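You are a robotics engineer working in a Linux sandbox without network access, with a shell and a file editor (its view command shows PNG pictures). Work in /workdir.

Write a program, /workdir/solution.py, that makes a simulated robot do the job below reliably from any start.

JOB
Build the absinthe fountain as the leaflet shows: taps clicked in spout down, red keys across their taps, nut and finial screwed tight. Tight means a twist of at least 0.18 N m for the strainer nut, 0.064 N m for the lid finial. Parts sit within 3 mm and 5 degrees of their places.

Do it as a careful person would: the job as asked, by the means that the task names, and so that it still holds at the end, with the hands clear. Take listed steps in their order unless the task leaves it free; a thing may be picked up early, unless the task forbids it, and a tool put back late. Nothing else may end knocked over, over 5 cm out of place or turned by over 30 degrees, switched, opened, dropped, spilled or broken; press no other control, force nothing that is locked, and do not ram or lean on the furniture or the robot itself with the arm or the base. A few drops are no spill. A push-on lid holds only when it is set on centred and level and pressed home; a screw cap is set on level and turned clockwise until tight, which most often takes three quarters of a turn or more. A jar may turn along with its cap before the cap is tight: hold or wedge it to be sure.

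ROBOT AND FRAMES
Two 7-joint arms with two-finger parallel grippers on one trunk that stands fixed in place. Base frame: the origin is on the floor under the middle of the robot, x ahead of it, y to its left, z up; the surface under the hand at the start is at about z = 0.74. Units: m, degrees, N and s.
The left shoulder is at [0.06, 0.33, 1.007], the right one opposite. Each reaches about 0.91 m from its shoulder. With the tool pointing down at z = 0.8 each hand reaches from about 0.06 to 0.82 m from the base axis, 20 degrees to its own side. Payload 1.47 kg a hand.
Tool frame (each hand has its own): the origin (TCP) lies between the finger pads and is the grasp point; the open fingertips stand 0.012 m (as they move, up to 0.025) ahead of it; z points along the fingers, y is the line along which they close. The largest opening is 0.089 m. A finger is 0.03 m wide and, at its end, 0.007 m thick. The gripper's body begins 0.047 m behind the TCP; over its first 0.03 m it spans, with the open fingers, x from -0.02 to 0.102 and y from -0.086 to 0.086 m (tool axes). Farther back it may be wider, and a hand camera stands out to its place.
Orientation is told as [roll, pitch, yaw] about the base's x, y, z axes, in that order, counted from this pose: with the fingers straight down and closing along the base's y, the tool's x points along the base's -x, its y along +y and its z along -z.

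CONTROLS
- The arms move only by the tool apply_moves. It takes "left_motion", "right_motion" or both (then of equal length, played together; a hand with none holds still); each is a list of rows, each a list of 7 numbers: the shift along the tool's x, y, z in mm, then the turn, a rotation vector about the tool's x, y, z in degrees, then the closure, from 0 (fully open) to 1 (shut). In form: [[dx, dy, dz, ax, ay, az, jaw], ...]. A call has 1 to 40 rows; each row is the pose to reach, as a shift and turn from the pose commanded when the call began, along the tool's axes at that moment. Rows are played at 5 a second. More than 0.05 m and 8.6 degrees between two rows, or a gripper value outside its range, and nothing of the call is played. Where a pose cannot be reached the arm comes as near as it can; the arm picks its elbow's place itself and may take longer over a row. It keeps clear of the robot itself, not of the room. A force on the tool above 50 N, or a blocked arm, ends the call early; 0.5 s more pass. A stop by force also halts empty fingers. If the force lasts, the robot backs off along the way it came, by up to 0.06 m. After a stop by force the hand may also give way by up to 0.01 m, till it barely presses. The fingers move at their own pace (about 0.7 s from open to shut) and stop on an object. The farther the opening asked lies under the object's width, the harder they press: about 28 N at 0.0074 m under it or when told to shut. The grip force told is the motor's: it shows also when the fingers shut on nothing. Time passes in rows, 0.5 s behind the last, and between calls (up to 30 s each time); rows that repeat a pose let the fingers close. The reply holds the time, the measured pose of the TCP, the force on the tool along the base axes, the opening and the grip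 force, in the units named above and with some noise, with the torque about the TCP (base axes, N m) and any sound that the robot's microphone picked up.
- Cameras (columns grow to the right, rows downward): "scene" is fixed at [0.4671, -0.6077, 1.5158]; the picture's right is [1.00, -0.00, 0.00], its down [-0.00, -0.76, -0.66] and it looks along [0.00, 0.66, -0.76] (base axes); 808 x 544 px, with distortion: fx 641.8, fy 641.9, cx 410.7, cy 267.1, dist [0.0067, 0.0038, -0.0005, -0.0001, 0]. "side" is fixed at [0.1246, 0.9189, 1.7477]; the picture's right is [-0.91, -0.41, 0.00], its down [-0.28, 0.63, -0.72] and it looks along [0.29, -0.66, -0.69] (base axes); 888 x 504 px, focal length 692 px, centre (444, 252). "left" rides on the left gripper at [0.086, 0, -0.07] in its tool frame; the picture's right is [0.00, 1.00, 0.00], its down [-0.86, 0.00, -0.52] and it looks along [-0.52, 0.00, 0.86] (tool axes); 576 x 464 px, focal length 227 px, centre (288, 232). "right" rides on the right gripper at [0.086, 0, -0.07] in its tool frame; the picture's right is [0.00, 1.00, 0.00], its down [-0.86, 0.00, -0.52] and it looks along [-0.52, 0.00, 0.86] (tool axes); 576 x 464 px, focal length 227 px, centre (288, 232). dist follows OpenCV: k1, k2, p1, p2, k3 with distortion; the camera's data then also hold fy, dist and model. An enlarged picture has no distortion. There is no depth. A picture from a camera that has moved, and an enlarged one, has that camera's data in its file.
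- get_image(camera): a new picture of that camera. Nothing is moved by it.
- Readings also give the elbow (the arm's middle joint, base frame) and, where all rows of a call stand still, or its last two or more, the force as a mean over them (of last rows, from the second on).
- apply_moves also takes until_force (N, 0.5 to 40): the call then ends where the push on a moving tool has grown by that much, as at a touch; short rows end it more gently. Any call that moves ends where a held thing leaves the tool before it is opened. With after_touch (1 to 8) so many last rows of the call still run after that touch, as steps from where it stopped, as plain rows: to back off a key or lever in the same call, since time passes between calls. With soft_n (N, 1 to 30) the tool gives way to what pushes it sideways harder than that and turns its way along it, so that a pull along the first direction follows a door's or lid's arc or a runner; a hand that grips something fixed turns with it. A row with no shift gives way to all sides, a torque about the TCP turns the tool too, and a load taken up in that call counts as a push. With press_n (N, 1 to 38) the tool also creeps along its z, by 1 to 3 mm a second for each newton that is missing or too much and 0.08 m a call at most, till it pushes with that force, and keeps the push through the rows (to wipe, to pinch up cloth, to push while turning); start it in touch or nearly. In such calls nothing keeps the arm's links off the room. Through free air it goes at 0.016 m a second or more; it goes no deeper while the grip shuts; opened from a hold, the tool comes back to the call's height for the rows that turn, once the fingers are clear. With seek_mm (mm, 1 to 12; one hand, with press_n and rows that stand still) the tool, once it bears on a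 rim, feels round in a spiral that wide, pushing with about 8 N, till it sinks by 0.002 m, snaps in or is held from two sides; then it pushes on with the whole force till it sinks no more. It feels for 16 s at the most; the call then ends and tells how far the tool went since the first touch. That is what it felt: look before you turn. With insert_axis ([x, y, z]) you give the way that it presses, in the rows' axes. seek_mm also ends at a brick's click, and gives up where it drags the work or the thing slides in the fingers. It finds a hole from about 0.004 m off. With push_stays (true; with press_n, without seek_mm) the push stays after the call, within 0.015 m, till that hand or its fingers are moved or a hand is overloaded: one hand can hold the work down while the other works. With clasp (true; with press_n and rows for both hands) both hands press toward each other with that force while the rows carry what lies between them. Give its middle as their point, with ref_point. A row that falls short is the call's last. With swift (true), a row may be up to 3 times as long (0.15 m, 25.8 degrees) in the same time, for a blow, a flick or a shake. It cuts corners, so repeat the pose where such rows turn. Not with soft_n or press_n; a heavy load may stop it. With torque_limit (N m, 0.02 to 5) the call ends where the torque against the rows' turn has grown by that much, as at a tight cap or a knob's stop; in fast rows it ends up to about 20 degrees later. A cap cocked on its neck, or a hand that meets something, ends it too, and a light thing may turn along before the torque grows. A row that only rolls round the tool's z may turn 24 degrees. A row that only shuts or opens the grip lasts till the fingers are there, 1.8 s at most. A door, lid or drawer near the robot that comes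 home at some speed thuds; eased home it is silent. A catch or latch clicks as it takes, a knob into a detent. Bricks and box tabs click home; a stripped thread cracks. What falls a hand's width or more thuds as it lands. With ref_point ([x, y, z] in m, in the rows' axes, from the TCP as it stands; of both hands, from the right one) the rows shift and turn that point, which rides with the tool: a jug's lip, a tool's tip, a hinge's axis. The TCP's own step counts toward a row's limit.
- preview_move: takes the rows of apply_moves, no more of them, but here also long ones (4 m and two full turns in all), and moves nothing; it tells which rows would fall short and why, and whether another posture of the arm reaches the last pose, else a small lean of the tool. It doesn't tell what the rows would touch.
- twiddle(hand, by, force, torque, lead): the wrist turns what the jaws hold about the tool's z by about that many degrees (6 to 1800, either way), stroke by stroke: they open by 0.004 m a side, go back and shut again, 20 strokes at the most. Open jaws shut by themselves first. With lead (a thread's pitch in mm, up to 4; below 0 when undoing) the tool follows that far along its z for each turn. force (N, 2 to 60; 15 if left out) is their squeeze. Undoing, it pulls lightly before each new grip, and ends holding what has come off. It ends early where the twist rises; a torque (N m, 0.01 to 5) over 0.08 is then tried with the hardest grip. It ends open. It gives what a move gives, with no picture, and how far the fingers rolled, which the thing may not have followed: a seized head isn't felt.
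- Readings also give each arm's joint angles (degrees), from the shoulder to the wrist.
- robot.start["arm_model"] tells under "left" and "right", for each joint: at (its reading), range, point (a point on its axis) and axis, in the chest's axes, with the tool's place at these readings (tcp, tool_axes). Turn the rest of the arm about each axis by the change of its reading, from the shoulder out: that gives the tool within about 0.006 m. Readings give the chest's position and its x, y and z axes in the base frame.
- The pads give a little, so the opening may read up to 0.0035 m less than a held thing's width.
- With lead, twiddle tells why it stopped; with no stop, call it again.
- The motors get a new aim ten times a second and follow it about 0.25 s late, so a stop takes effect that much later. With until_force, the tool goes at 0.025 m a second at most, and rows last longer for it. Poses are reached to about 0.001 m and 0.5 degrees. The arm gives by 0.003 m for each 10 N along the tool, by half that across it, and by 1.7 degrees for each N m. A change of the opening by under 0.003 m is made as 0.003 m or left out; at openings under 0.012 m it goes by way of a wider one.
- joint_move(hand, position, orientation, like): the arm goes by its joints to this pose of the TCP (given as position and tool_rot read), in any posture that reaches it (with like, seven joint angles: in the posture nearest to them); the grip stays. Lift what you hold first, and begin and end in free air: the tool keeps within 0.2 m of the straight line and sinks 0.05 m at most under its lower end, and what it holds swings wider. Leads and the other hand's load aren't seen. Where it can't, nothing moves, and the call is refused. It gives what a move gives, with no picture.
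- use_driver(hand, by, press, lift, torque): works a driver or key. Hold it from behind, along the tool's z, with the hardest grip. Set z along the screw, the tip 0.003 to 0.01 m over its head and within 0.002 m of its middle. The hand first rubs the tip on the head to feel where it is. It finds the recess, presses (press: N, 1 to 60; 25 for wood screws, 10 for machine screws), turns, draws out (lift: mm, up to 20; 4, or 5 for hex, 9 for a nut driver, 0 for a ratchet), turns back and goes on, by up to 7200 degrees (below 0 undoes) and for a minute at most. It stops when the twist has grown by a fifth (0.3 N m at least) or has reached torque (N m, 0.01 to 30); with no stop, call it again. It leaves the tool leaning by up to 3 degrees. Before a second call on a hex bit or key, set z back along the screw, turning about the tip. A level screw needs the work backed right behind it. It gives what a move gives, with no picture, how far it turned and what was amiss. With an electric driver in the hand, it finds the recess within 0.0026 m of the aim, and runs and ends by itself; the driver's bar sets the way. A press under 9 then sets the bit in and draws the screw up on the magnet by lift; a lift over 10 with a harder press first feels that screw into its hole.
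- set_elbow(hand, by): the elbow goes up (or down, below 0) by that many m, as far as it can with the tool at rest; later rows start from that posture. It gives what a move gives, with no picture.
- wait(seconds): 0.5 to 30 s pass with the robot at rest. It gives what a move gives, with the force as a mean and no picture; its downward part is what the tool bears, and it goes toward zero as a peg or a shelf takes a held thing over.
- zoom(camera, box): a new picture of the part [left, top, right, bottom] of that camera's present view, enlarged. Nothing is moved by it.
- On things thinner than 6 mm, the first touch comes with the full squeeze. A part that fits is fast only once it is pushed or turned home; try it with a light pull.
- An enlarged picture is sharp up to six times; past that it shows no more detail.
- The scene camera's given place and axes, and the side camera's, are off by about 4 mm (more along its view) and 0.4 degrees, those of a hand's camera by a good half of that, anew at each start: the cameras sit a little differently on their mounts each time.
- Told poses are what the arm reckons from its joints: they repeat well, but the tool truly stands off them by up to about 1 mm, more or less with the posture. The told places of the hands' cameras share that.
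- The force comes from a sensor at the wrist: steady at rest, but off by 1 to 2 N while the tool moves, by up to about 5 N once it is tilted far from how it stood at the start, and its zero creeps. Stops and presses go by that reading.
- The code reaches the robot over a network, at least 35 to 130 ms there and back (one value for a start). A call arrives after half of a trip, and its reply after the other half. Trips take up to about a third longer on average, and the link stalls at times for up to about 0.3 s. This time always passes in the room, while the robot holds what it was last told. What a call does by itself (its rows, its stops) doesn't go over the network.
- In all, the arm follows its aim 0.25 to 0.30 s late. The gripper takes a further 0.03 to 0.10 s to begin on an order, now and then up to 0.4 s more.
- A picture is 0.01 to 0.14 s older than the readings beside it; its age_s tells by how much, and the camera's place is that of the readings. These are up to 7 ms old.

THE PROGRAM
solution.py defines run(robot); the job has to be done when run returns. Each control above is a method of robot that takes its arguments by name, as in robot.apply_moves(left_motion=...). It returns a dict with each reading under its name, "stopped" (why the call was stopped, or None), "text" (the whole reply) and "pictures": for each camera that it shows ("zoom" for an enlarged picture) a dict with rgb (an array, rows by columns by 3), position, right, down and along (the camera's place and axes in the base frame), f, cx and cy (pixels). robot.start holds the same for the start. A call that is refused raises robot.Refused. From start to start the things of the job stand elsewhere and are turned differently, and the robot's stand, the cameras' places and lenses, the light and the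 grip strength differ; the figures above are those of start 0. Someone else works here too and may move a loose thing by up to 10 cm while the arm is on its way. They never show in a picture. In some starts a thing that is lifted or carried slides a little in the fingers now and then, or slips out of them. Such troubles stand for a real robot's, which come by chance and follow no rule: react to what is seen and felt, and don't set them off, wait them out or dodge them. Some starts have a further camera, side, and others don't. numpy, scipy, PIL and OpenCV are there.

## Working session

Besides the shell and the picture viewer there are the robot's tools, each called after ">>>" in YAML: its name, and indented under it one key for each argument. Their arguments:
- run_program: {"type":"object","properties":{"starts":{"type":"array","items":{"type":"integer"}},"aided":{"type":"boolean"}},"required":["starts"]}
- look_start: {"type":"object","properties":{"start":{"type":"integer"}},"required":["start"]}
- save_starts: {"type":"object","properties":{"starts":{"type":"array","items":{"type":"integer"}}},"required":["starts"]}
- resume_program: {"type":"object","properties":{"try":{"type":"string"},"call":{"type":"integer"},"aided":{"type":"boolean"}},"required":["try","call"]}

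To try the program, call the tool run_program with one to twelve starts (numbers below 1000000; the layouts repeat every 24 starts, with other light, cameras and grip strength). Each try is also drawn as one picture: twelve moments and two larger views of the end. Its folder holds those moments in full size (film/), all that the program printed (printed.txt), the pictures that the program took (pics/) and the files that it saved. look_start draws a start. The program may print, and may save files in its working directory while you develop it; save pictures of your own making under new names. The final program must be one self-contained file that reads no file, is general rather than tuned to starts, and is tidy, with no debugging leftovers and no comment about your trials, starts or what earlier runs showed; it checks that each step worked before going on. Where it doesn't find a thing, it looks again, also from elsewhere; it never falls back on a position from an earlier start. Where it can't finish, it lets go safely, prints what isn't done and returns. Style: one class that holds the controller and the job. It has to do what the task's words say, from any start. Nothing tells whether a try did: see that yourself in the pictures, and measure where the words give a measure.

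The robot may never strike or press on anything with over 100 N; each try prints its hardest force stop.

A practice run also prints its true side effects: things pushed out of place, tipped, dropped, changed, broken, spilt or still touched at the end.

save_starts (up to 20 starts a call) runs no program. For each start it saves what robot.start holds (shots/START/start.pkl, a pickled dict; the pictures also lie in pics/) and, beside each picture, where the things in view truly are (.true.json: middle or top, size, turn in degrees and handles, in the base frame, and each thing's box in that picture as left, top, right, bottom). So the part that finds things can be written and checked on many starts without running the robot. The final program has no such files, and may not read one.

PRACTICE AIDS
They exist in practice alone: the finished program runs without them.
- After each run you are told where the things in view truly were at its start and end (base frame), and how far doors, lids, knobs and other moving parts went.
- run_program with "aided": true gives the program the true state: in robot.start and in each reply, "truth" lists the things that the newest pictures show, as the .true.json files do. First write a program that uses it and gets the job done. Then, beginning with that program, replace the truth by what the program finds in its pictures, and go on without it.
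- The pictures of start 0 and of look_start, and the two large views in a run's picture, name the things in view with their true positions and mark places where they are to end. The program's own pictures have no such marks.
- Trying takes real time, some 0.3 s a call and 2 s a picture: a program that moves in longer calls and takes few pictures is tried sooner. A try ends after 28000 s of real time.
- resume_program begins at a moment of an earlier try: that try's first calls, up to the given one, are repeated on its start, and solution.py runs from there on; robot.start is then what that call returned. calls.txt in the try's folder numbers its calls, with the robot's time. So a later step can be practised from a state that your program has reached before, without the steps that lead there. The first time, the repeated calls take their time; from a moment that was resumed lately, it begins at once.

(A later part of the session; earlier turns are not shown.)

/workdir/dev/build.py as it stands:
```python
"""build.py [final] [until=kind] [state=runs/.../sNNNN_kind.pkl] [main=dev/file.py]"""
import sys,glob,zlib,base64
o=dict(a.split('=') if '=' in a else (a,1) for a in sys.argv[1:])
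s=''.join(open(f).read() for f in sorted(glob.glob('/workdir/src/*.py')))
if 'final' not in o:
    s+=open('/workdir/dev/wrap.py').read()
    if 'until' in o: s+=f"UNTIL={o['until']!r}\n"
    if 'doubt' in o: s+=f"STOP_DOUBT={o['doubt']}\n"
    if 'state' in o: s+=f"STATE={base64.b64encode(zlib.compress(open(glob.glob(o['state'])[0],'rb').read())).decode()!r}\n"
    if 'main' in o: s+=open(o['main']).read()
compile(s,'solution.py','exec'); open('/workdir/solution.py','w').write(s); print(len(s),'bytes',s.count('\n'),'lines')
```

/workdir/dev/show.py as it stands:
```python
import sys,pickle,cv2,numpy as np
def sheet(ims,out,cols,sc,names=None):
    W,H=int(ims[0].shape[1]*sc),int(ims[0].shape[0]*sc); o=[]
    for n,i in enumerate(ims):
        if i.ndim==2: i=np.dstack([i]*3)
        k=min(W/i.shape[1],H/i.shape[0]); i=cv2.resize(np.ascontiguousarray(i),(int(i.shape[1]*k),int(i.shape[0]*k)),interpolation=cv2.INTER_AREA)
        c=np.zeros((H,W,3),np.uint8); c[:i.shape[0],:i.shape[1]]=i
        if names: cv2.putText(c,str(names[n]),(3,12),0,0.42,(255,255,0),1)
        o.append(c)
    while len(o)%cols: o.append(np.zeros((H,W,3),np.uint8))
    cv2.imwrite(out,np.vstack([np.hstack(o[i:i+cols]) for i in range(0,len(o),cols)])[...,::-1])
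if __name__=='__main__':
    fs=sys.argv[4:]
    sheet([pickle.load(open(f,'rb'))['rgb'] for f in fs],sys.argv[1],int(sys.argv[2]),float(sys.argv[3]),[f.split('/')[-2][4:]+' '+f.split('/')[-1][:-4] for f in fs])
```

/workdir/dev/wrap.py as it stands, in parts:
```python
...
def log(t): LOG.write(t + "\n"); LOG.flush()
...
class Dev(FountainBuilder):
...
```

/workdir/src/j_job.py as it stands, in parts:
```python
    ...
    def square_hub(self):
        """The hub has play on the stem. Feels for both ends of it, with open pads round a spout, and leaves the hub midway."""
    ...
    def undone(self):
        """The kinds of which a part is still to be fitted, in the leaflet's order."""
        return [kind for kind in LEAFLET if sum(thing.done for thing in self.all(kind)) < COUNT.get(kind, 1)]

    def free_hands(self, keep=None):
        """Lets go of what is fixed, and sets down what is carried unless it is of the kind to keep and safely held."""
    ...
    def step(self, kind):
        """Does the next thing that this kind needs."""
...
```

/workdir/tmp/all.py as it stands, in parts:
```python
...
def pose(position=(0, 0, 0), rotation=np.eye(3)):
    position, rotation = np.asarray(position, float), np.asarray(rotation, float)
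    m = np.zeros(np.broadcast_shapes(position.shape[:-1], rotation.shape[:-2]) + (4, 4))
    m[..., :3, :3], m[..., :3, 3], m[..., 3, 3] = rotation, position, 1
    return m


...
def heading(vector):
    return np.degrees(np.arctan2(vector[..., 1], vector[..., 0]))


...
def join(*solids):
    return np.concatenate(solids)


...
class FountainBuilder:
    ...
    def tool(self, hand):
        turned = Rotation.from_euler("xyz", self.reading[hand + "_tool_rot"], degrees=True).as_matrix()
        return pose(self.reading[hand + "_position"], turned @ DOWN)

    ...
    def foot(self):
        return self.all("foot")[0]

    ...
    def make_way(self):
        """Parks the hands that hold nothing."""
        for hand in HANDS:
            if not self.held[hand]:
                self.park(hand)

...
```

```bash
cd /workdir; cat src/g_looking.py
```

```text
    # ------------------------------------------------------------ looking

    def picture(self, hand, points=None):
        """A view from a hand's camera: all that it sees, or enlarged on the points."""
        self.rest()
        lens = self.lenses[hand]
        size = np.array(lens["rgb"].shape[1::-1], float)
        camera = self.tool(hand) @ self.cameras.get(hand, CAMERA)
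        centre, half = size / 2, size / 2
        if points is not None:
            seen = apply(np.linalg.inv(camera), points)
            pixels = seen[:, :2] / np.maximum(seen[:, 2:], 0.02) * lens["f"] + (lens["cx"], lens["cy"])
            half = half * np.clip(((np.ptp(pixels, axis=0) + 24) / size).max(), 1 / 6, 1)
            centre = np.clip((pixels.min(0) + pixels.max(0)) / 2, half, size - half)
        frame = np.clip(np.r_[centre - half, centre + half], 0, np.r_[size, size])
        picture = self.robot.zoom(camera=hand, box=frame.tolist())["pictures"]["zoom"]
        other = OTHER[hand]
        hands = join(moved(self.tool(hand), gripper(self.opening(hand))[:14]), moved(self.tool(other), gripper(self.opening(other))))
        view = make_view(picture, camera, hands)
        view.hands = hands
        return view

    def screens(self, others, seen):
        """The solids of the other things that may hide those to be seen. Only what lies in the bowl is looked at through it."""
        solids = solids_of(*others)
        return opaque(solids) if any(thing and thing.kind in ("bowl", "nut") for thing in seen) else solids

    def measure(self, views, things, bodies):
        """Fits the bodies of these things to the views, in which the other things may hide them."""
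        others = self.screens([thing for thing in self.things if not any(thing is own for own in things)], things)
        for view in views:
            view.blockers = join(view.hands, others)
        wider = [Record(**{**vars(body), "freedom": 3 * body.freedom}) for body in bodies]
        fit(views, bodies, 1.5 * MM)
        if min(body.quality for body in bodies) < 0.5:
            fit(views, wider, 1.5 * MM)
            if sum(wide.quality - body.quality for wide, body in zip(wider, bodies)) > 0.08:
                for body, wide in zip(bodies, wider):
                    vars(body).update(vars(wide))

    def calibrate(self, hand):
        """Finds where the camera sits on the hand, from how it sees the open pads."""
        tool, skin = self.tool(hand), surface(pads(FULL_OPENING))
        views = [self.picture(hand, apply(tool, skin[skin[:, 1] * side > 0])) for side in (-1, 1)]
        for view in views:
            view.camera, view.eye, view.blockers = CAMERA, CAMERA[:3, 3], NOTHING
        body = make_body(pads(FULL_OPENING), np.eye(4), 2.5, 0)
        fit(views, [body], 0)
        self.cameras[hand] = np.linalg.inv(body.pose) @ CAMERA if body.quality > 0.45 else CAMERA

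    def aim_camera(self, hand, centre, directions, costs, distances, world):
        """Takes the camera to the best place from which it sees the centre from one of the directions."""
        spans, rolls, tips = np.array(list(product(distances, np.arange(0, 360, 30), (0, 20)))).T
        solids = gripper(FULL_OPENING)
        here = self.joints(hand)

        def from_direction(i):
            d = directions[i]
            facing = pose(centre, rot(2, heading(d)) @ rot(1, angle(d, Z) + 180))
            tools = facing @ shift(z=-spans / MM) @ turn(2, rolls) @ turn(0, -tips) @ np.linalg.inv(CAMERA)
            strain, joints = follow(hand, tools[:, None])
            strain += costs[i] + 6 * (spans - min(distances)) + tips / 100 + np.abs(joints[:, 0] - here).sum(1) / 1000

            def check(k):
                return Record(cost=strain[k], joints=joints[k, 0]) if room(hand, joints[k, 0], solids, world) > 0.9 * AMPLE else None

            return cheapest(strain, check, 12)

        best = cheapest(costs + 0.3, from_direction)
        if not best:
            raise Setback(f"the {hand} camera finds no place to look from")
        self.travel(hand, best.joints)
        if self.jaws[hand] < FULL_OPENING:
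            self.set_jaws(hand, FULL_OPENING)

    def watch(self, hand, marks, other_eye=None, extra=(), steep=False):
        """Takes the camera to where it sees the marks (points, by thing) well, and from another side than the other eye."""
        centre = np.vstack([points for _, points in marks]).mean(0)
        directions = np.array([rot(2, a) @ rot(1, -e) @ X for a, e in product(range(0, 360, 20), (18, 30, 45, 60, 75))])
        costs = (8 * (1 - directions[:, 2]) if steep else 0.5 * np.abs(directions[:, 2] - 0.5)) + self.doubt * self.random.random(len(directions))
        if other_eye is not None:
            costs += 4 * (1 - np.sin(np.radians(angle(directions, other_eye - centre))))
        other = moved(self.tool(OTHER[hand]), gripper(self.opening(OTHER[hand])))
        for thing, points in marks:
            near = [t for t in self.things if t is not thing and np.linalg.norm(t.pose[:3, 3] - centre) < 0.3]
            blockers = join(other, self.screens(near, [seen for seen, _ in marks]))
            points = self.random.permutation(points)[:40]
            shown = np.array([1 - hidden(blockers, centre + 0.2 * d, points, MM).mean() for d in directions])
            costs += 4 * (1 - shown / (shown.max() + 1e-6))
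        self.aim_camera(hand, centre, directions, costs, (0.19, 0.24, 0.3), self.world(hand, extra=extra))

    def overlook(self, hand, spot):
        """A wide view of the table from above the spot."""
        directions = unit(np.array([Z] + list(Z + 0.3 * circle(1, 0, 1))))
        self.aim_camera(hand, np.r_[spot, TABLE], directions, 0.02 * angle(directions, Z), (0.36, 0.42, 0.48), self.world(hand))
        if hand not in self.cameras:
            self.calibrate(hand)
        view = self.picture(hand)
        view.shares, view.open = classify(view), uncovered(view, view.hands)
        return view

    def survey(self):
        """Looks the table over and finds all that isn't built in yet; looks from further places while something is missing."""
        known = self.fountain()
        views = []
        for attempt in range(3):
            for hand in HANDS:
                self.park(OTHER[hand])
                for spot in ((0.72, 0.22), (0.56, 0.03), (0.46, 0.25)):
                    jitter = self.random.uniform(-0.08, 0.08, 2) * (attempt > 0 or self.doubt > 0)
                    views.append(self.overlook(hand, np.multiply(spot, (1, SIDE[hand])) + jitter))
            self.area = table_top(views)
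            self.things = known + recognise(views, self.area, known)
            if not self.things:
                continue
            self.clutter = find_clutter(views, self.area, self.things)
            if all(len(self.all(kind)) == COUNT.get(kind, 1) for kind in SHAPES):
                break
        self.park(HANDS[-1])
        if not self.all("foot"):
            raise Setback("no foot was found")

    def relocate(self, thing, at):
        """Corrects a thing's pose, and that of everything built together with it."""
        change = at @ np.linalg.inv(thing.pose)
        for other in self.things:
            if other is thing or (thing.built and other.built):
                other.pose = change @ other.pose

    def confirm(self, hand, thing):
        """Takes a close look at a thing on the table before it is picked up."""
        view = self.picture(hand, skin_of(thing))
        bodies = [on_table(make_thing(thing.kind, at), 3, 8) for at in [thing.pose] + thing.rivals]
        for body in bodies:
            self.measure([view], [thing], [body])
        best = max(bodies, key=lambda body: body.seen * (body.quality - 0.3 + 0.04 * (body is bodies[0])))
        if best.quality < 0.4:
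            raise Setback(f"the {thing.kind} isn't where it was")
        turned = turned_key(view, best.pose) if thing.kind == "key" and angle(best.pose[:3, 2], Z) < 10 else None
        thing.pose, thing.rivals = best.pose if turned is None else turned, []
        return best is bodies[0]

    def standing(self, built, at, shifts, turns):
        """Built things, to be fitted as one with their foot at this pose."""
        return make_body(moved(np.linalg.inv(self.foot.pose), solids_of(*built)), at, shifts, (0, 0, turns), pivot=np.zeros(3))

    def carried(self, hand, sunk):
        """What a hand holds, to be fitted: it may have sunk (mm), slid and turned between the pads."""
        hold, axes = self.held[hand], self.tool(hand)[:3, :3]
        at = pose(axes @ (axes[2] * (1, 0, 1)) * -sunk * MM) @ hold.thing.pose
        return make_body(SHAPES[hold.thing.kind], at, (2.5, 0.6, 2.5), (1.5, 4, 2.5), axes,
                         apply(np.linalg.inv(at) @ self.tool(hand), (0, 0, 0.015)))

    def look_round(self, stance, marks, points, sides):
        """Views of the points from a hand's own camera, and from so many sides by the other hand, which stays out of its way."""
        hand = stance.hand
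        views = [self.picture(hand, points)]
        for side in range(sides):
            self.watch(OTHER[hand], marks, views[-1].eye if side == sides - 1 else None, swept(stance))
            views.append(self.picture(OTHER[hand], points))
        return views

    def look_closely(self, marks, points, steep=False):
        """Views of the points from two sides, one by each hand; the first may have to be from above."""
        first = HANDS[int(points[:, 1].mean() > self.foot.pose[1, 3] + 0.04) if steep else 0]
        self.watch(first, marks, steep=steep)
        self.watch(OTHER[first], marks, apply(self.tool(first), CAMERA[:3, 3]))
        return [self.picture(hand, points) for hand in (first, OTHER[first])]

    def read_foot(self):
        """Takes a close look at the top of the stem, to learn where the foot stands and how it is turned."""
        foot = self.foot
        foot.built = True
        top = skin_of(*self.fountain())
        top = top[np.abs(top[:, 2] - TABLE - 0.16) < 0.035]
        views = self.look_closely([(foot, top)], top)
        bodies = [self.standing(self.fountain(), foot.pose @ turn(2, yaw), (2, 2, 0.6), 6) for yaw in range(-30, 60, 15)]
        for body in bodies:
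            self.measure(views, self.fountain(), [body])
        best = max(bodies, key=lambda body: body.quality)
        if best.quality < 0.35:
            raise Setback("the stem isn't seen where it should be")
        self.relocate(foot, best.pose)

    def read_hold(self, hand, views, parent=None, solids=None):
        """Learns how the thing lies between the pads and, from these solids of it, where its parent stands."""
        hold, fits = self.held[hand], []
        for sunk in (0, 13, 26):
            bodies = [make_body(solids, parent.pose, (1.5, 1.5, 0.6), (0, 0, 2), pivot=np.zeros(3))] if parent else []
            bodies.append(self.carried(hand, sunk))
            self.measure(views, [hold.thing, parent], bodies)
            fits.append(Record(bodies=bodies, cost=0.06 * (sunk > 0) - bodies[-1].quality))
            if bodies[-1].quality > 0.62:
                break
        bodies = min(fits, key=lambda found: found.cost).bodies
        if min(body.quality for body in bodies) < 0.35:
            raise Setback(f"the {hold.thing.kind} isn't seen in the hand as it should be")
        hold.offset, hold.thing.pose = np.linalg.inv(self.tool(hand)) @ bodies[-1].pose, bodies[-1].pose
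        if parent:
            self.relocate(parent, bodies[0].pose)

    def inspect(self, thing, stance=None):
        """Measures where a built thing sits; tells how far (mm) and by how much (degrees) it is out of its seat.

        With a stance, that hand looks from where it is.
        """
        key = thing.kind == "key"
        others = [other for other in self.fountain() if other is not thing and (not key or other.kind in ("sleeve", "hub", "tap"))]
        skin, rest = skin_of(thing), skin_of(*others)
        marks, points = [(thing, skin)], np.vstack([skin, rest[cKDTree(skin).query(rest)[0] < 35 * MM]])
        views = self.look_round(stance, marks, points, 1 + (self.doubt > 0)) if stance else self.look_closely(marks, points, key)
        at = turned_key(views[0], pose(thing.pose[:3, 3], place_of(thing.seat)[:3, :3])) if key else thing.pose
        fixed = self.standing(others, self.foot.pose, (1.5, 1.5, 1), 1)
        seated = make_body(SHAPES[thing.kind], thing.pose if at is None else at, 1.5, (0.5, 0.5, 0) if key else (1, 1, 3))
        self.measure(views, others + [thing], [fixed, seated])
        if at is None or min(fixed.quality, seated.quality) < 0.3:
            thing.built = fixed.quality < 0.3 or not self.doubt
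            raise Setback(f"the {thing.kind} isn't seen in its place")
        self.relocate(self.foot, fixed.pose)
        differences = [difference(place, seated.pose) for place in place_of(thing.seat) @ SYMMETRY[thing.kind]]
        thing.index = np.argmin([np.linalg.norm(r) for _, r in differences])
        thing.pose, (d, r) = seated.pose, differences[thing.index]
        if len(differences) > 4:
            r = r[:2]
        return np.linalg.norm(d) / MM, np.linalg.norm(r)
```

```bash
cd /workdir; python3 dev/sh.py 620 3 runs/054_start1/m0867_66_foot.jpg runs/054_start1/m1001_72_foot.jpg runs/054_start1/m1114_82_foot.jpg runs/054_start1/m1299_96_foot.jpg; sed -n 40,80p dev/lib.py; cat dev/sh.py
```

```text
            if 0<=a<im.shape[1]-1 and 0<=b<im.shape[0]-1: im[int(b+.5),int(a+.5)]=(0,255,0)
    for a in range(-200,400,grid):
        for b in range(-200,400,grid):
            x,y=int((a-u[0])*ppm),int((w[1]-b)*ppm)
            if 0<x<im.shape[1]-1 and 0<y<im.shape[0]-1: im[y-1:y+1,x-1:x+1]=(0,255,255) if a%10==0 and b%10==0 else (0,100,255)
        if a%10==0:
            cv2.putText(im,str(a),(int((a-u[0])*ppm)-6,10),0,0.35,(255,255,0),1); cv2.putText(im,str(a),(0,int((w[1]-a)*ppm)+3),0,0.35,(255,255,0),1)
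    return im
def facing(v,T): return pose(T[:3,3],rot(2,heading(T[:3,3]-v.eye)-90))
NAMES={'stem sleeve':'sleeve','tap hub':'hub','tap key':'key','bowl seal':'seal','fountain bowl':'bowl','fountain lid':'lid','drip tap':'tap','strainer nut':'nut','lid finial':'finial','tap holder':'tap holder','key holder':'key holder'}
def truth(s): return [t for t in json.load(open(f'/workdir/shots/{s}/pics/000_scene.true.json'))['things'] if t['name'] in NAMES]
def survey(s,run=37):
    out=[]
    for h in HANDS:
        Ps=[loadp(f'/workdir/runs/{run:03d}_start{s}/x_f{h[0]}{i}.pkl') for i in (0,1)]
        b=make_body(pads(88.7),np.eye(4),2.5,0); fit([make_view(P,CAMERA,NONE) for P in Ps],[b],0)
        for i in range(3):
            P=loadp(f'/workdir/runs/{run:03d}_start{s}/x_s{h[0]}{i}.pkl'); T=toolof(P,h)
            out.append((make_view(P,T@np.linalg.inv(b.pose)@CAMERA,moved(T,gripper(88.7)[:12])),P))
    return out
def meas(pat,refit=True,solids=None):
    """a saved measurement: views, bodies, pictures"""
    import copy
    V,B=loadp(sorted(glob.glob('/workdir/runs/'+pat+'*.pkl'))[0]); views=[]; Ps=[]
    for v in V:
        P=dict(v['lens'],rgb=cv2.imdecode(v['rgb'],1)); w=make_view(P,v['camera'],v['blockers']); w.hands=v['hands']; views.append(w); Ps.append(P)
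    for i,sl in (solids or {}).items(): B[i].solids=sl
    if refit:
        dr=fit(views,B,1.5*MM)
        for w,d in zip(views,dr):
            w.camera=pose(-d)@w.camera; w.eye=w.camera[:3,3]
    return views,B,Ps
import sys,glob,cv2,numpy as np
# sh.py width cols files...
W=int(sys.argv[1]); cols=int(sys.argv[2]); fs=[f for a in sys.argv[3:] for f in sorted(glob.glob(a))]
o=[]
for f in fs:
    i=cv2.imread(f); i=cv2.resize(i,(W,int(i.shape[0]*W/i.shape[1])),interpolation=cv2.INTER_AREA)
    cv2.putText(i,f.split('/')[-2][:3]+'/'+f.split('/')[-2][9:]+' '+f.split('/')[-1][:-4],(3,14),0,0.5,(0,255,255),1); o.append(i)
H=max(i.shape[0] for i in o); o=[np.pad(i,((0,H-i.shape[0]),(0,0),(0,0))) for i in o]
while len(o)%cols: o.append(np.zeros_like(o[0]))
cv2.imwrite('/workdir/tmp/s.png',np.vstack([np.hstack(o[i:i+cols]) for i in range(0,len(o),cols)]))
```

View /workdir/tmp/s.png

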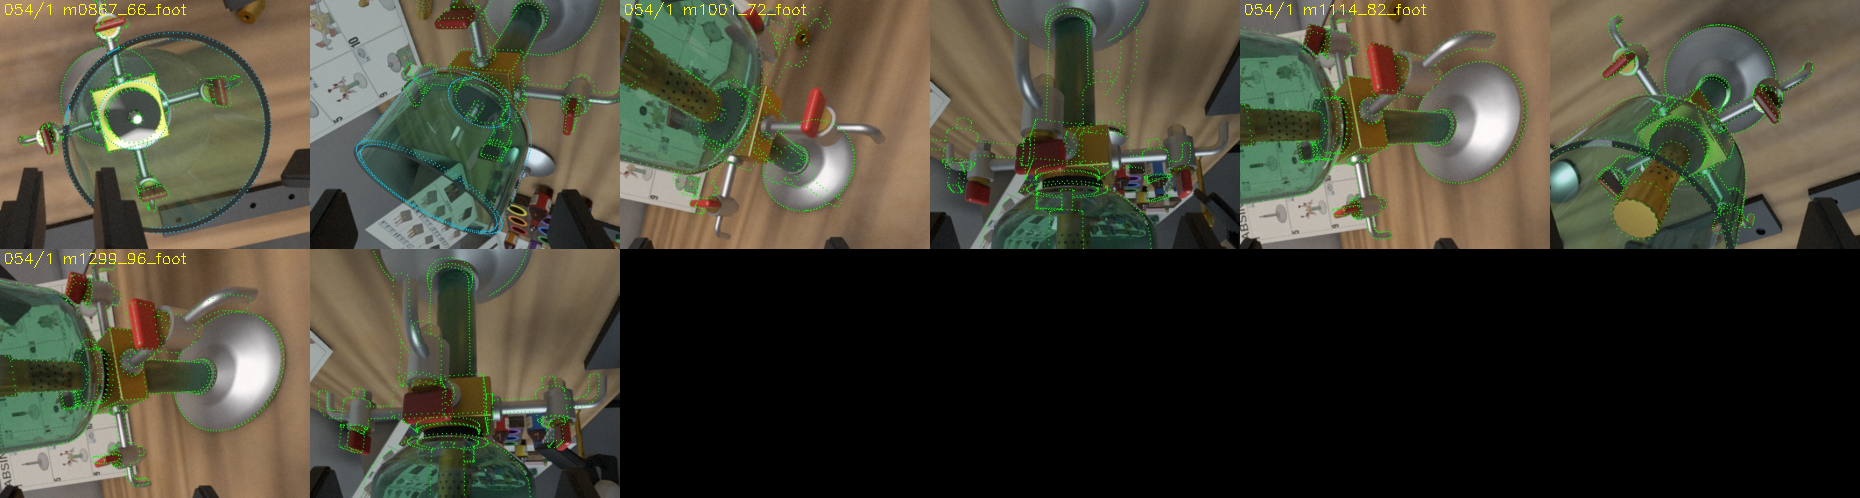

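```bash
cd /workdir; cat src/c_parts.py | sed -n 1,158p
```

```text
# ---------------------------------------------------------------- the things on the table (mm, upright, origin at the bottom)

def elbow_pipe():
    """The tap's spout: out of the valve, round a bend and down."""
    knots = np.array([(-9, 0), (-18, 0), (-22.2, -0.8), (-25.7, -3.2), (-28, -6.7), (-28.9, -10.8), (-30.1, -18.9)], float)
    pieces = join(*[moved(shift(a[0], 0, a[1]) @ turn(1, heading((b - a)[::-1])), rod("steel", 3, 0, np.linalg.norm(b - a)))
                    for a, b in zip(knots, knots[1:])])
    pieces["joins"] = 0
    pieces["joins"][-1, 1] = SHARP
    return pieces


SHAPES = {
    "foot": join(lathe("steel", (66.5, 0), (67, 6), (39.5, 21), (19, 34), (19, 40)), rod("steel", 9, 40, 139),
                 box("steel", (-6, 6), (-6, 6), (139, 158)), rod("steel", 3.7, 158, 192.3)),
    "sleeve": join(rod("green", 15.8, 0, 100), *[ring(r, z) for r in (9.5, 10.7) for z in (0, 100)]),
    "hub": join(box("brass", (-26.7, 26.7), (-26.7, 26.7), (0.3, 25.7)), rod("brass", 22, 25.7, 29.8), ring(5, 29.8),
                box("", (-6.6, 6.6), (-6.6, 6.6), (0.1, 0.1)),
                *[moved(turn(2, a), box("", (26.9, 26.9), (-5.6, 5.6), (8.4, 17.6))) for a in (0, 90, 180, 270)]),
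    "tap": join(rod("steel", 9.5, -9, 11), ring(5.7, 11), rod("steel", 4.3, -18.7, -9), elbow_pipe(),
                moved(turn(1, 90), join(rod("steel", 4.5, 8, 39), rod("steel", 9, 39, 43))),
                box("steel", (43, 56), (-4.7, 4.7), (-4, 4))),
    "key": join(lathe("brass", (2.8, 0), (3.9, 2.5), (3.9, 15)), rod("brass", 7.4, 15, 18),
                box("red", (-11.3, 11.3), (-2.8, 2.8), (18, 31.6))),
    "seal": join(rod("black", 21, 0, 8), ring(4.7, 8), ring(4.7, 0)),
    "bowl": join(lathe("glass", (27.3, 0), (40.2, 9), (48, 17.2), (51.3, 25), (52, 31), (52, 85)), ring(49, 85)),
    "nut": join(rod("brass", 11, 0, 52), rod("brass", 12.8, 52, 68), ring(4.9, 0)),
    "lid": join(lathe("steel", (48, 0), (48, 6), (54, 6), (54, 9), (40, 18), (24, 23.2), (11, 26), (11, 39)),
                rod("steel", 2.7, 39, 50.5)),
    "finial": join(lathe("brass", (11.5, 0), (11.5, 18), (9.7, 23), (6.5, 28), (3.8, 31), (0.7, 33)), ring(4.3, 0)),
    "tap holder": box("black", (-30, 30), (-105, 105), (0, 16)),
    "key holder": box("black", (-20, 20), (-105, 105), (0, 16)),
}

# A key's wing is rounded: a box with these corners, and a rim of this width all round.
WING_CORE, WING_RIM = np.array(list(product((-9.7, 9.7), (-0.6, 0.6), (19.9, 30.1)))) * MM, 2.4 * MM

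SKINS = {kind: surface(solids, (2 if kind in ("tap", "key") else 3) * MM) for kind, solids in SHAPES.items()}

# How each kind may stand or lie, the usual way first: its turn from upright, and its height (mm) where it sits in a holder.
UPRIGHT = np.eye(4)
RESTS = {
    "foot": [(UPRIGHT, 0)],
    "bowl": [(UPRIGHT, 0)],
    "lid": [(UPRIGHT, 0)],
    "sleeve": [(UPRIGHT, 0), (turn(1, 90), 0)],
    "hub": [(UPRIGHT, 0), (turn(1, 90), 0)],
    "nut": [(turn(1, 88), 0), (UPRIGHT, 0), (turn(1, 180), 0)],
    "key": [(UPRIGHT, 0), (UPRIGHT, 6), (turn(0, 104), 0)],
    "finial": [(turn(1, 100), 0), (UPRIGHT, 0)],
    "tap holder": [(UPRIGHT, 0)],
    "key holder": [(UPRIGHT, 0)],
    "seal": [(UPRIGHT, 0)],
    "tap": [(turn(0, 90), 0), (turn(0, -90), 0)],
}
COUNT = {"tap": 4, "key": 4}
TAP_SLOTS = shift(-17.5, np.array([-78, -26, 26, 78]), 25)

# The moves that leave a kind looking and fitting the same.
ROUND = turn(2, np.arange(0, 360, 15))
SYMMETRY = {
    "sleeve": np.concatenate([ROUND, shift(z=100) @ turn(0, 180) @ ROUND]),
    "seal": np.concatenate([ROUND, shift(z=8) @ turn(0, 180) @ ROUND]),
    "hub": ROUND[::6], "key": ROUND[::12], "tap": ROUND[:1],
    "foot": ROUND, "bowl": ROUND, "nut": ROUND, "lid": ROUND, "finial": ROUND,
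}

# Where the pads may close on each kind: a frame whose y is the closing line, the width there,
# and how far past that point the fingertips should reach (mm).
PINCHES = {
    "foot": [(shift(z=184), 7.4, 12), (shift(z=62), 18, 15)],
    "sleeve": [(shift(z=82), 31.6, 17)],
    "hub": [(shift(z=14), 54, 12)],
    "tap": [(shift(-25, 0, -3) @ turn(2, a), 6, 9) for a in (0, 180)]
    + [(shift(10, 0, -3.85) @ turn(0, 90) @ turn(2, a), 29.7, 8) for a in (0, 180)],
    "key": [(shift(z=26), 5.6, 6), (shift(z=25) @ turn(2, 90), 22.6, 8)],
    "seal": [(shift(z=6.5), 42, 5)],
    "bowl": [(shift(0, 49.3, 76) @ turn(2, a), 5.5, 15) for a in (0, 180)],
    "nut": [(shift(z=60), 25.6, 12), (shift(z=20), 22, 10)],
    "lid": [(shift(z=33), 22, 6)],
    "finial": [(shift(z=11), 23, 9)],
}
# Less sure pinches, for a thing that can't be reached otherwise.
AWKWARD_PINCHES = {
    "hub": [(shift(z=14) @ turn(2, 45), 75, 12)],
    "key": [(shift(z=z) @ turn(2, sense * a), width, 8) for z, a, width in ((19, 22, 14.8), (25, 60, 22.4)) for sense in (-1, 1)],
    "nut": [(shift(z=34) @ turn(0, a), 68, 10) for a in (-90, 90)],
    "finial": [(shift(z=16.5) @ turn(1, -10) @ turn(0, a), 33.5, 9) for a in (-90, 90)],
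}


def resting(kind, rest):
    """The pose of a kind that rests with its middle over the origin."""
    turned, height = rest
    points = apply(turned, SKINS[kind])
    low, high = points.min(0), points.max(0)
    return pose((-(low[0] + high[0]) / 2, -(low[1] + high[1]) / 2, height * MM - low[2])) @ turned


def make_thing(kind, at):
    """A thing is built once it is on the fountain, and done once it has been seen to sit there as it should."""
    return Record(kind=kind, pose=at, built=False, done=False, score=0.0, rivals=[], turned=0.0)


def solids_of(*things):
    return join(NOTHING, *[moved(thing.pose, SHAPES[thing.kind]) for thing in things])


def skin_of(*things):
    return np.vstack([np.zeros((0, 3))] + [apply(thing.pose, SKINS[thing.kind]) for thing in things])


# ---------------------------------------------------------------- the leaflet

# The parts in their order: what each sits on and where, how far out it is lined up, and from how much higher it comes (mm).
LEAFLET = {
    "sleeve": ("foot", [shift(z=40)], 159, 25),
    "hub": ("foot", [shift(z=140)], 59, 25),
    "tap": ("hub", turn(2, [0, 90, 180, 270]) @ shift(70.5, 0, 13) @ turn(2, 180), 18, 35),
    "key": ("tap", [shift(z=-4) @ turn(2, 90)], 20, 25),
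    "seal": ("foot", [shift(z=170)], 29, 25),
    "bowl": ("foot", [shift(z=178)], 21, 25),
    "nut": ("foot", [shift(z=183)], 16, 75),
    "lid": ("bowl", [shift(z=79)], 12, 25),
    "finial": ("lid", [shift(z=39)], 17, 25),
}
# How far a spout stands from the stem (mm), and how far the hub can turn on the stem's square (degrees).
SPOUT_REACH, HUB_PLAY = 100, 11
# For the screwed parts: the pitch (mm), the turns down to the seat, the twist that counts as tight (N m), how far past
# the seat the stroke that gets there may go on unchecked, and how far each further pull goes (degrees).
THREADS = {"nut": Record(pitch=1.1, turns=6, tight=0.18, rush=36, pull=18),
           "finial": Record(pitch=1.0, turns=3, tight=0.064, rush=0, pull=8)}


def seats_for(kind, built):
    """The free seats that the built things offer to a kind."""
    name, mates, hover, rise = LEAFLET[kind]
    seats = [Record(parent=parent, mate=mate, hover=hover, rise=rise, outward=-mate[:3, 0] if kind == "tap" else Z)
             for parent in built if parent.kind == name for mate in mates]
    return [seat for seat in seats
            if all(np.linalg.norm((thing.pose - place_of(seat))[:3, 3]) > 0.02 for thing in built if thing.kind == kind)]


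def outward(seat):
    return seat.parent.pose[:3, :3] @ seat.outward


def place_of(seat, out=0.0):
    """The pose of a thing that is so many mm out from its seat."""
    return pose(outward(seat) * out * MM) @ seat.parent.pose @ seat.mate


def leads(seat):
    """Moves from a seat to places along the way to it."""
    out = outward(seat) * seat.hover * MM
    return [pose(out * t) for t in np.linspace(0, 1, int(seat.hover / 45) + 2)[1:]] + [pose(out + Z * seat.rise * MM)]
```

```bash
cd /workdir; cat dev/wrap.py; cat dev/x_sq.py
```

```text
# ================= development wrapper
import pickle, base64, time, zlib, traceback, re
LOG = open("log.txt", "w")
class Proxy:
    def __init__(s, robot, n=0):
        s._r, s.n, s.Refused = robot, n, robot.Refused
        s.start = robot.start
    def __getattr__(s, name):
        f = getattr(s._r, name)
        def call(**kw):
            s.n += 1
            try: L = f(**kw)
            except s.Refused as e:
                log(f"#{s.n} {name} REFUSED {e}"); raise
            if name not in ("zoom", "wait"):
                hs = [h for h in HANDS if h + "_motion" in kw or kw.get("hand") == h]
                t = " | ".join(f"{h[0]} p={np.round(np.array(L[h+'_position'])*1000,1).tolist()} r={L[h+'_tool_rot']} F={L[h+'_ft_force']} M={L[h+'_moment']} w={L[h+'_grip_width']*1000:.1f}" for h in hs)
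                rows = [kw[h + "_motion"] for h in hs if h + "_motion" in kw]
                ex = {k: v for k, v in kw.items() if k not in ("left_motion", "right_motion", "hand", "position", "orientation", "like")}
                log(f"#{s.n} {L['clock']} {name[:5]} {[(len(r), np.round(r[-1],1).tolist()) for r in rows] or ''} {ex or ''} {t} {(L['stopped'] or '')[:70]} {' '.join(re.findall('heard.*', L['text']))}".replace(", ", ","))
            return L
        return call
def log(t): LOG.write(t + "\n"); LOG.flush()
def overlay(view, bodies):
    im = (255 * (view.rgb / 255.) ** (1 / 1.3)).astype(np.uint8).copy()
    for k, b in enumerate(bodies):
        p, _ = edges(moved(b.pose, b.solids), view.eye, max(0.5 * MM, 5 * np.linalg.norm(b.pose[:3, 3] - view.eye) / view.f))
        p = p[((p - view.eye) @ view.camera[:3, 2] > 0.01)]
        p = p[~hidden(view.blockers, view.eye, p, 0.3 * MM)]
        for u, w in project(view, p) + 0.5:
            if 0 <= u < im.shape[1] - 1 and 0 <= w < im.shape[0] - 1: im[int(w):int(w) + 2, int(u):int(u) + 2] = [(0, 255, 0), (0, 200, 255), (255, 0, 255)][k % 3]
    return im
_make_view = make_view
def make_view(picture, camera, blockers):
    v = _make_view(picture, camera, blockers); v.rgb = picture["rgb"]; v.lens = {k: picture[k] for k in ("f", "cx", "cy")}; return v
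_route = route
def route(hand, start, goal, solids, world, random, spread):
    t = time.process_time(); w = _route(hand, start, goal, solids, world, random, spread)
    if w is None or spread:
        log(f"   route {hand} spread {spread} {w and len(w)} {time.process_time()-t:.0f}s")
        if w is None and spread == 0: pickle.dump((hand, start, goal, solids, world.data.astype(np.float32)), open(f"route{int(time.time()-T0)}.pkl", "wb"))
    return w
class Dev(FountainBuilder):
    k = 0
    def measure(self, views, things, bodies):
        before = [b.pose.copy() for b in bodies]
        import copy; b0 = copy.deepcopy(bodies)
        super().measure(views, things, bodies)
        self.k += 1; name = f"m{self.robot.n:04d}_{self.k % 100:02d}_{things[0].kind}"
        ims = [overlay(v, bodies) for v in views]; H = max(i.shape[0] for i in ims)
        cv2.imwrite(name + ".jpg", np.hstack([np.pad(i, ((0, H - i.shape[0]), (0, 0), (0, 0))) for i in ims])[..., ::-1])
        pickle.dump(([dict(rgb=cv2.imencode(".jpg", v.rgb, [1, 97])[1], lens=v.lens, camera=v.camera, blockers=v.blockers, hands=v.hands) for v in views], b0), open(name + ".pkl", "wb"))
        log(f"   {name} " + " ".join(f"q={b.quality:.2f}/{b.seen} d={np.round((apply(b.pose,b.pivot)-apply(p,b.pivot))/MM,1).tolist()} r={np.round(Rotation.from_matrix(b.pose[:3,:3]@p[:3,:3].T).as_rotvec(degrees=True),1).tolist()}" for b, p in zip(bodies, before)).replace(", ", ","))
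    def report(self, text):
        super().report(text); log(f"== #{self.robot.n} {self.reading['clock']:.0f}s {'SETBACK ' * isinstance(text, Setback)}{text}")
    def twist(self, hand, thing):
        t = super().twist(hand, thing)
        if self.jaws[hand] == 0: log(f"   twist {t:.3f} from {thing.turned:.0f}")
        return t
    def inspect(self, thing, stance=None):
        r = super().inspect(thing, stance); d, a = difference(place_of(thing.seat) @ SYMMETRY[thing.kind][thing.index], thing.pose)
        log(f"   inspect {thing.kind} {np.round(d/MM,1)} {np.round(a,1)}"); return r
    def survey(self):
        super().survey(); log("   survey " + " ".join(f"{t.kind}({t.pose[0,3]*1000:.0f},{t.pose[1,3]*1000:.0f},{angle(t.pose[:3,2],Z):.0f};{t.score:.2f})" for t in self.things if not t.built or t.kind == "foot"))
    def plan_turning(self, thing):
        s = super().plan_turning(thing); log(f"== turning {s.hand} lean {angle(s.tool[:3,2],-Z):.0f} arc {s.arc.first}..{s.arc.last} cost {s.cost:.1f}"); return s
    def take(self, plan):
        f = lambda s: f"{s.hand} lean {angle(s.tool[:3,2],-Z):.0f} cost {s.cost:.1f}" if hasattr(s, "tool") else "held"
        log(f"== take {plan.thing.kind} at {np.round(plan.thing.pose[:3,3],3)} w={plan.pick.grip.width} {f(plan.pick)} -> {f(plan.put)} {'STOPOVER' * hasattr(plan, 'place')}{'RELAY' * hasattr(plan, 'meeting')}")
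        return super().take(plan)
    def step(self, kind):
        state = {k: v for k, v in self.__dict__.items() if k not in ("robot", "reading")}
        state["lenses"] = {h: dict(l, rgb=np.zeros(l["rgb"].shape[:2] + (0,))) for h, l in self.lenses.items()}
        pickle.dump((self.robot.n, state), open(f"s{self.robot.n:04d}_{kind}.pkl", "wb"))
        log(f"== step {kind} at call {self.robot.n} clock {self.reading['clock']} real {time.time()-T0:.0f} cpu {time.process_time():.0f}")
        if kind == UNTIL or (self.doubt >= STOP_DOUBT): raise KeyboardInterrupt
        super().step(kind)
UNTIL = None; STOP_DOUBT = 9; STATE = None; T0 = time.time()
def main(b): b.build(); b.stand_clear()
def run(robot):
    if STATE:
        n, state = pickle.loads(zlib.decompress(base64.b64decode(STATE)))
        b = Dev.__new__(Dev); b.__dict__.update(state); b.robot = Proxy(robot, n); b.reading = robot.start
    else: b = Dev(Proxy(robot))
    try: main(b)
    except KeyboardInterrupt: pass
    except Exception: t = traceback.format_exc(); log(t); print(t[-150:])
    print(f"calls {b.robot.n} real {time.time()-T0:.0f} cpu {time.process_time():.0f}")
def tr(b):
    T = b.robot._r.get_image(camera="scene")["truth"]; T = T.get("things", []) if isinstance(T, dict) else T
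    d = {}
    for t in T:
        n = t["name"].split()[-1]; m = t.get("centre") or t.get("top")
        if n in ("key", "hub", "nut", "bowl", "foot", "lid", "finial") and m[2] > 0.8: d.setdefault(n, []).append(round(t["yaw"]))
        if n == "finial": d["z"] = m[2]
    return str(d).replace(", ", ",").replace("'", "")
_tw = Dev.twist
def twist(self, hand, thing):
    t = _tw(self, hand, thing)
    if self.jaws[hand] == 0 and (thing.kind == "finial" and thing.turned > 900): r = self.reading; log(f"X {t:.3f} {tr(self)}"); self.reading = r
    if thing.kind == "foot": log(f"   tw {t:.3f}")
    return t
Dev.twist = twist
def main(b):
    b.all("nut")[0].turned = 120
    b.squared = False
    for k in range(2):
        log("X " + tr(b)); b.make_way(); b.square_hub()
    log("X " + tr(b))
    while b.undone() and b.undone()[0] in ("nut", "lid", "finial"): b.free_hands(); b.step(b.undone()[0])
    b.make_way()
    log("X END " + tr(b))
    thing = b.all("finial")[0]
    def curve(self, stance, thing):
        hand, swing, tool = stance.hand, stance.arc, self.aim[stance.hand]; at = 0
        for k in range(10):
            if k == 0 or at - 10 < swing.last:
                self.set_jaws(hand, opening_for(stance.grip)); self.play({hand: swung(tool, thing.pose[:3, 3], at, swing.first, 22)}, swift=True); at = swing.first
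                log(f"X zero {self.twist(hand, thing):.3f}"); self.set_jaws(hand, 0)
            self.play({hand: swung(tool, thing.pose[:3, 3], at, at - 10, 22)}, swift=True); at -= 10; self.twist(hand, thing)
        raise KeyboardInterrupt
    Dev.turn_tight = curve
    b.tighten(thing)
```

```bash
cd /workdir; cat > dev/x_watch.py <<'EOF'
def yaws(b):
    T = b.robot._r.get_image(camera="scene")["truth"]; T = T.get("things", []) if isinstance(T, dict) else T
    d = {}
    for t in T:
        n = t["name"].split()[-1]; m = t.get("centre") or t.get("top")
        if n in ("key", "hub", "nut", "bowl", "seal", "sleeve") and m[2] > 0.8:
            if n == "key": n += str(int(round(heading(np.array(m) - b.foot.pose[:3, 3]) / 90)) % 4)
            d[n] = (t["yaw"], m[2])
    return d
_play = Dev.play
def play(self, rows, **o):
    r = _play(self, rows, **o)
    if any(np.linalg.norm((self.tool(h)[:3, 3] - self.foot.pose[:3, 3])[:2]) < 0.125 and self.tool(h)[2, 3] < 1.01 for h in rows): show(self)
    return r
def show(b):
    d = yaws(b); h = d.get("hub", (np.nan,))[0]
    log("X hub %s keys %s | " % (h, [round((d["key%d" % k][0] - h + 45) % 90 - 45, 1) if "key%d" % k in d else None for k in range(4)]) + " ".join(f"{n} {d[n][0]} {d[n][1]*1000:.1f}" for n in ("bowl", "seal", "nut", "sleeve") if n in d))
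Dev.play = play
def main(b):
    show(b)
    for k in range(2):
        b.make_way(); b.square_hub(); show(b)
    while b.undone() and b.undone()[0] in ("nut",): b.free_hands(); b.step(b.undone()[0])
    show(b)
EOF
python3 dev/build.py state=runs/054_start1/s0947_nut.pkl main=dev/x_watch.py; grep -n "def play" -A32 src/b_robot.py; sed -n 940,950p runs/054_start1/calls.txt | cut -c1-150
```

```text
193968 bytes 2329 lines
940 1665.9 s joint_move
941 1667.4 s joint_move
942 1669.0 s apply_moves
943 1670.5 s apply_moves
944 1672.3 s apply_moves
945 1673.6 s apply_moves
946 1674.8 s apply_moves
947 1676.9 s apply_moves
948 1677.7 s joint_move
949 1679.2 s joint_move
950 1680.7 s joint_move
```

```bash
cd /workdir; cat src/f_builder.py
```

```text
# ---------------------------------------------------------------- the controller and the job

class Setback(Exception):
    """Something went wrong that calls for a fresh look and another try."""


class Refusal(Setback):
    """The robot has refused a call."""


class FountainBuilder:
    def __init__(self, robot):
        self.robot, self.reading = robot, robot.start
        self.random = np.random.default_rng(0)
        self.lenses = {hand: robot.start["pictures"][hand] for hand in HANDS}
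        self.cameras = {}
        self.grips = {hand: None for hand in HANDS}
        self.held = {hand: None for hand in HANDS}
        self.jaws = {hand: FULL_OPENING for hand in HANDS}
        self.aim = {hand: self.tool(hand) for hand in HANDS}
        self.things = []
        self.area = np.array(WORKSPACE)
        self.clutter = cells(WORKSPACE, 15 * MM, TABLE + 0.2).reshape(-1, 3)
        self.snaps = 0
        self.doubt = 0.0
        self.surveyed = False
        self.drawn_nearer = False
        self.squared = False

    # ------------------------------------------------------------ readings

    def tool(self, hand):
        turned = Rotation.from_euler("xyz", self.reading[hand + "_tool_rot"], degrees=True).as_matrix()
        return pose(self.reading[hand + "_position"], turned @ DOWN)

    def joints(self, hand):
        return np.array(self.reading[hand + "_joint angles"], float)

    def opening(self, hand):
        return min(round(self.reading[hand + "_grip_width"] / MM), FULL_OPENING)

    def force(self, hand):
        return np.array(self.reading[hand + "_ft_force"])

    def twist(self, hand, thing):
        """The torque on a hand about the axis of an upright thing."""
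        return self.reading[hand + "_moment"][2] + np.cross((self.tool(hand) - thing.pose)[:3, 3], self.force(hand))[2]

    def command(self, control, **arguments):
        """Calls a control, keeps its readings and notices what has left a hand. Tells whether it was stopped."""
        try:
            self.reading = getattr(self.robot, control)(**arguments)
        except self.robot.Refused as refusal:
            raise Refusal(f"{control} was refused: {refusal}") from refusal
        stopped = self.reading["stopped"] or ""
        self.snaps += "snap" in self.reading["text"]
        for hand, hold in self.held.items():
            if hold:
                hold.thing.pose = self.tool(hand) @ hold.offset
                if self.opening(hand) < 2 or ("left the tool" in stopped and hand in stopped):
                    self.held[hand] = None
                    raise Setback(f"the {hold.thing.kind} slipped out of the {hand} hand")
        return bool(stopped)

    def rest(self, seconds=0.5):
        self.command("wait", seconds=seconds)

    def report(self, text):
        print(f"{self.reading['clock']:.0f} s: {text}")

    def all(self, kind):
        return [thing for thing in self.things if thing.kind == kind]

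    def loose(self, kind):
        return [thing for thing in self.all(kind) if not thing.built]

    def fountain(self):
        return [thing for thing in self.things if thing.built]

    @property
    def foot(self):
        return self.all("foot")[0]

    # ------------------------------------------------------------ moving

    def play(self, ways, **options):
        """Plays rows for one hand or both, given as tool poses or as (tool pose, opening). Tells whether it was stopped."""
        motions = {}
        for hand, rows in ways.items():
            motion = motions[hand + "_motion"] = []
            for row in rows:
                tool, self.jaws[hand] = row if isinstance(row, tuple) else (row, self.jaws[hand])
                d, r = difference(self.aim[hand], tool)
                motion.append([*(d / MM).tolist(), *r.tolist(), float(np.clip(1 - self.jaws[hand] / FULL_OPENING, 0, 1))])
            self.aim[hand] = tool
        stopped = True
        try:
            stopped = self.command("apply_moves", **motions, **options)
        finally:
            if stopped or "press_n" in options:
                self.aim.update({hand: self.tool(hand) for hand in ways})
        return stopped

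    def move(self, hand, goal, step=15 * MM, swing=5.0, **options):
        """Moves the tool straight to the goal, with the grip as it is. Tells whether it stopped short."""
        tools = between(self.aim[hand], goal, step, swing)
        if any(self.play({hand: tools[first:first + 40]}, **options) for first in range(0, len(tools), 40)):
            return True
        d, r = difference(self.tool(hand), goal)
        if np.linalg.norm(d) < 4 * MM and np.linalg.norm(r) < 3:
            return False
        self.aim[hand] = self.tool(hand)
        return True

    def relax(self, *hands):
        """Takes the aim of these hands back to where they really are, so that they stop pushing."""
        self.play({hand: [pose((self.tool(hand) - self.aim[hand])[:3, 3] * t) @ self.aim[hand] for t in (0.3, 0.6, 1)] for hand in hands})

    def set_jaws(self, hand, opening):
        if opening:
            self.held[hand] = None
        self.play({hand: [(self.aim[hand], opening)] * 2})

    def world(self, hand, without=None, extra=()):
        """The points that this hand has to keep off."""
        own = self.held[hand] and self.held[hand].thing
        things = [thing for thing in self.things if thing is not own and thing is not without]
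        other = OTHER[hand]
        return cKDTree(np.vstack([self.clutter, skin_of(*things), arm_skin(other, self.joints(other), self.opening(other)), *extra]))

    def load(self, hand):
        """The hand's solids and those of what it holds, in the tool frame."""
        hold = self.held[hand]
        return join(gripper(self.opening(hand)), moved(hold.offset, SHAPES[hold.thing.kind]) if hold else NOTHING)

    def pass_to(self, hand, goal):
        """Turns the joints evenly to a posture. Tells whether the robot went along."""
        start = self.joints(hand)
        count = int(np.ceil((np.abs(goal - start) / (35, 35, 50, 45, 60, 60, 120)).max() - 0.005))
        for q in np.linspace(start, goal, count + 1)[1:]:
            tool = forward(hand, q)[0]
            turned = Rotation.from_matrix(tool[:3, :3] @ DOWN).as_euler("xyz", degrees=True)
            stopped = True
            try:
                stopped = self.command("joint_move", hand=hand, position=tool[:3, 3].tolist(), orientation=turned.tolist(), like=q.tolist())
            except Refusal:
                return False
            finally:
                self.aim[hand] = self.tool(hand) if stopped else tool
            if stopped:
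                raise Setback(f"the {hand} arm was stopped on its way")
        return True

    def travel(self, hand, joints):
        """Takes the arm to a posture, round everything that is known."""
        solids, world = self.load(hand), self.world(hand)
        for spread in (0, 12, 25, 40):
            way = route(hand, self.joints(hand), joints, solids, world, self.random, spread)
            if way and all(self.pass_to(hand, goal) for goal in way):
                return
        raise Setback(f"no way for the {hand} arm")

    def park(self, hand):
        out_of_the_way = pose((0.36, 0.48 * SIDE[hand], 1.12), rot(2, 180 + 20 * SIDE[hand]) @ rot(1, 10) @ DOWN)
        self.travel(hand, follow(hand, out_of_the_way[None, None])[1][0, 0])

    def approach(self, stance):
        """Takes an empty hand to where it stands back from its grip, with the jaws wide enough to see past."""
        roomy = room(stance.hand, stance.joints[2], gripper(50), self.world(stance.hand)) > 5 * MM
        self.set_jaws(stance.hand, max(opening_for(stance.grip), 50 * roomy))
        self.travel(stance.hand, stance.joints[2])

    def reach_round(self, hand, tool, grip):
        """Brings the open pads to the tool pose."""
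        self.move(hand, tool @ shift(z=-BACK_OFF + 5))
        self.set_jaws(hand, opening_for(grip))
        self.grips[hand] = grip
        stopped = self.move(hand, tool @ shift(z=-8), step=5 * MM, until_force=6)
        stopped = stopped or self.move(hand, tool, step=2 * MM, until_force=6)
        if stopped and np.linalg.norm(difference(self.tool(hand), tool)[0]) > 2 * MM:
            raise Setback(f"the {hand} hand met something before it could grip")

    def close_on(self, hand, tool, grip):
        self.reach_round(hand, tool, grip)
        self.set_jaws(hand, 0)
        self.check_grip(hand)

    def shaky(self, hand):
        """Whether the held thing has slid far from where it was gripped."""
        return np.linalg.norm((self.held[hand].offset @ self.grips[hand].tool)[:3, 3]) > 12 * MM

    def check_grip(self, hand):
        width = self.grips[hand].width
        if not -4 < self.opening(hand) - width < 3:
            raise Setback(f"the {hand} hand closed to {self.opening(hand)} mm instead of {width}")

    def release(self, hand):
        """Lets go and backs off along the fingers, unless the hand is free already."""
        grip, self.grips[hand] = self.grips[hand], None
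        if grip:
            self.set_jaws(hand, opening_for(grip))
            if self.play({hand: between(self.aim[hand], self.aim[hand] @ shift(z=-BACK_OFF), 8 * MM, 5)}):
                raise Setback(f"the {hand} hand was caught as it drew back")
```

>>> resume_program:
  try: "054_start1"
  call: 947
  aided: true

```text
start 1: the program ran to its end; ended at 2153 s after 384 calls; force stops 0; side effects: none; picture: runs/055_start1/film.png
truly, at the start (base frame, m): stem sleeve middle [0.758, -0.152, 0.79], turned -146.0 degrees; tap hub middle [0.515, -0.19, 0.755], turned 87.0 degrees; tap key middle [0.365, -0.269, 0.756], turned -74.0 degrees; tap key middle [0.474, -0.392, 0.756], turned -118.0 degrees; tap key middle [0.525, -0.257, 0.756], turned 75.0 degrees; tap key middle [0.661, -0.167, 0.756], turned -70.0 degrees; bowl seal middle [0.572, -0.321, 0.744], turned 132.0 degrees; fountain bowl middle [0.625, 0.091, 0.782], turned 80.0 degrees; fountain lid middle [0.631, 0.269, 0.765], turned 161.0 degrees; drip tap middle [0.418, 0.15, 0.761], turned -89.0 degrees; drip tap middle [0.419, 0.098, 0.761], turned -89.0 degrees; drip tap middle [0.419, 0.046, 0.761], turned -89.0 degrees; drip tap middle [0.42, -0.006, 0.761], turned -89.0 degrees; strainer nut middle [0.768, -0.081, 0.752], turned 64.0 degrees; lid finial middle [0.684, -0.259, 0.751], turned -122.0 degrees; tap holder middle [0.425, 0.072, 0.748], turned -89.0 degrees
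truly, at the end (base frame, m): stem sleeve middle [0.62, -0.059, 0.83], turned -137.0 degrees; tap hub middle [0.62, -0.059, 0.895], turned 92.0 degrees; tap key middle [0.691, -0.057, 0.906], turned 90.0 degrees; tap key middle [0.623, -0.13, 0.906], turned -178.0 degrees; tap key middle [0.549, -0.061, 0.906], turned 91.0 degrees; tap key middle [0.618, 0.012, 0.906], turned -179.0 degrees; bowl seal middle [0.621, -0.059, 0.914], turned -155.0 degrees; fountain bowl middle [0.62, -0.059, 0.961], turned 79.0 degrees; fountain lid middle [0.631, 0.269, 0.765], turned 161.0 degrees; drip tap middle [0.618, 0.0, 0.889], turned -178.0 degrees; drip tap middle [0.561, -0.061, 0.889], turned -88.0 degrees; drip tap middle [0.68, -0.058, 0.889], turned 92.0 degrees; drip tap middle [0.622, -0.119, 0.889], turned 2.0 degrees; strainer nut middle [0.62, -0.059, 0.957], turned -41.0 degrees; lid finial middle [0.684, -0.259, 0.751], turned -122.0 degrees; fountain foot middle [0.62, -0.059, 0.837], turned -89.0 degrees
1743 s: the hub is set in the middle of its play of 11.0 degrees
1853 s: the hub is set in the middle of its play of 11.1 degrees
2094 s: the nut is tight at 0.25 N m
2108 s: the nut sits: 0.5 mm, 0.6 degrees
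calls 1172 real 2763 cpu 222
```

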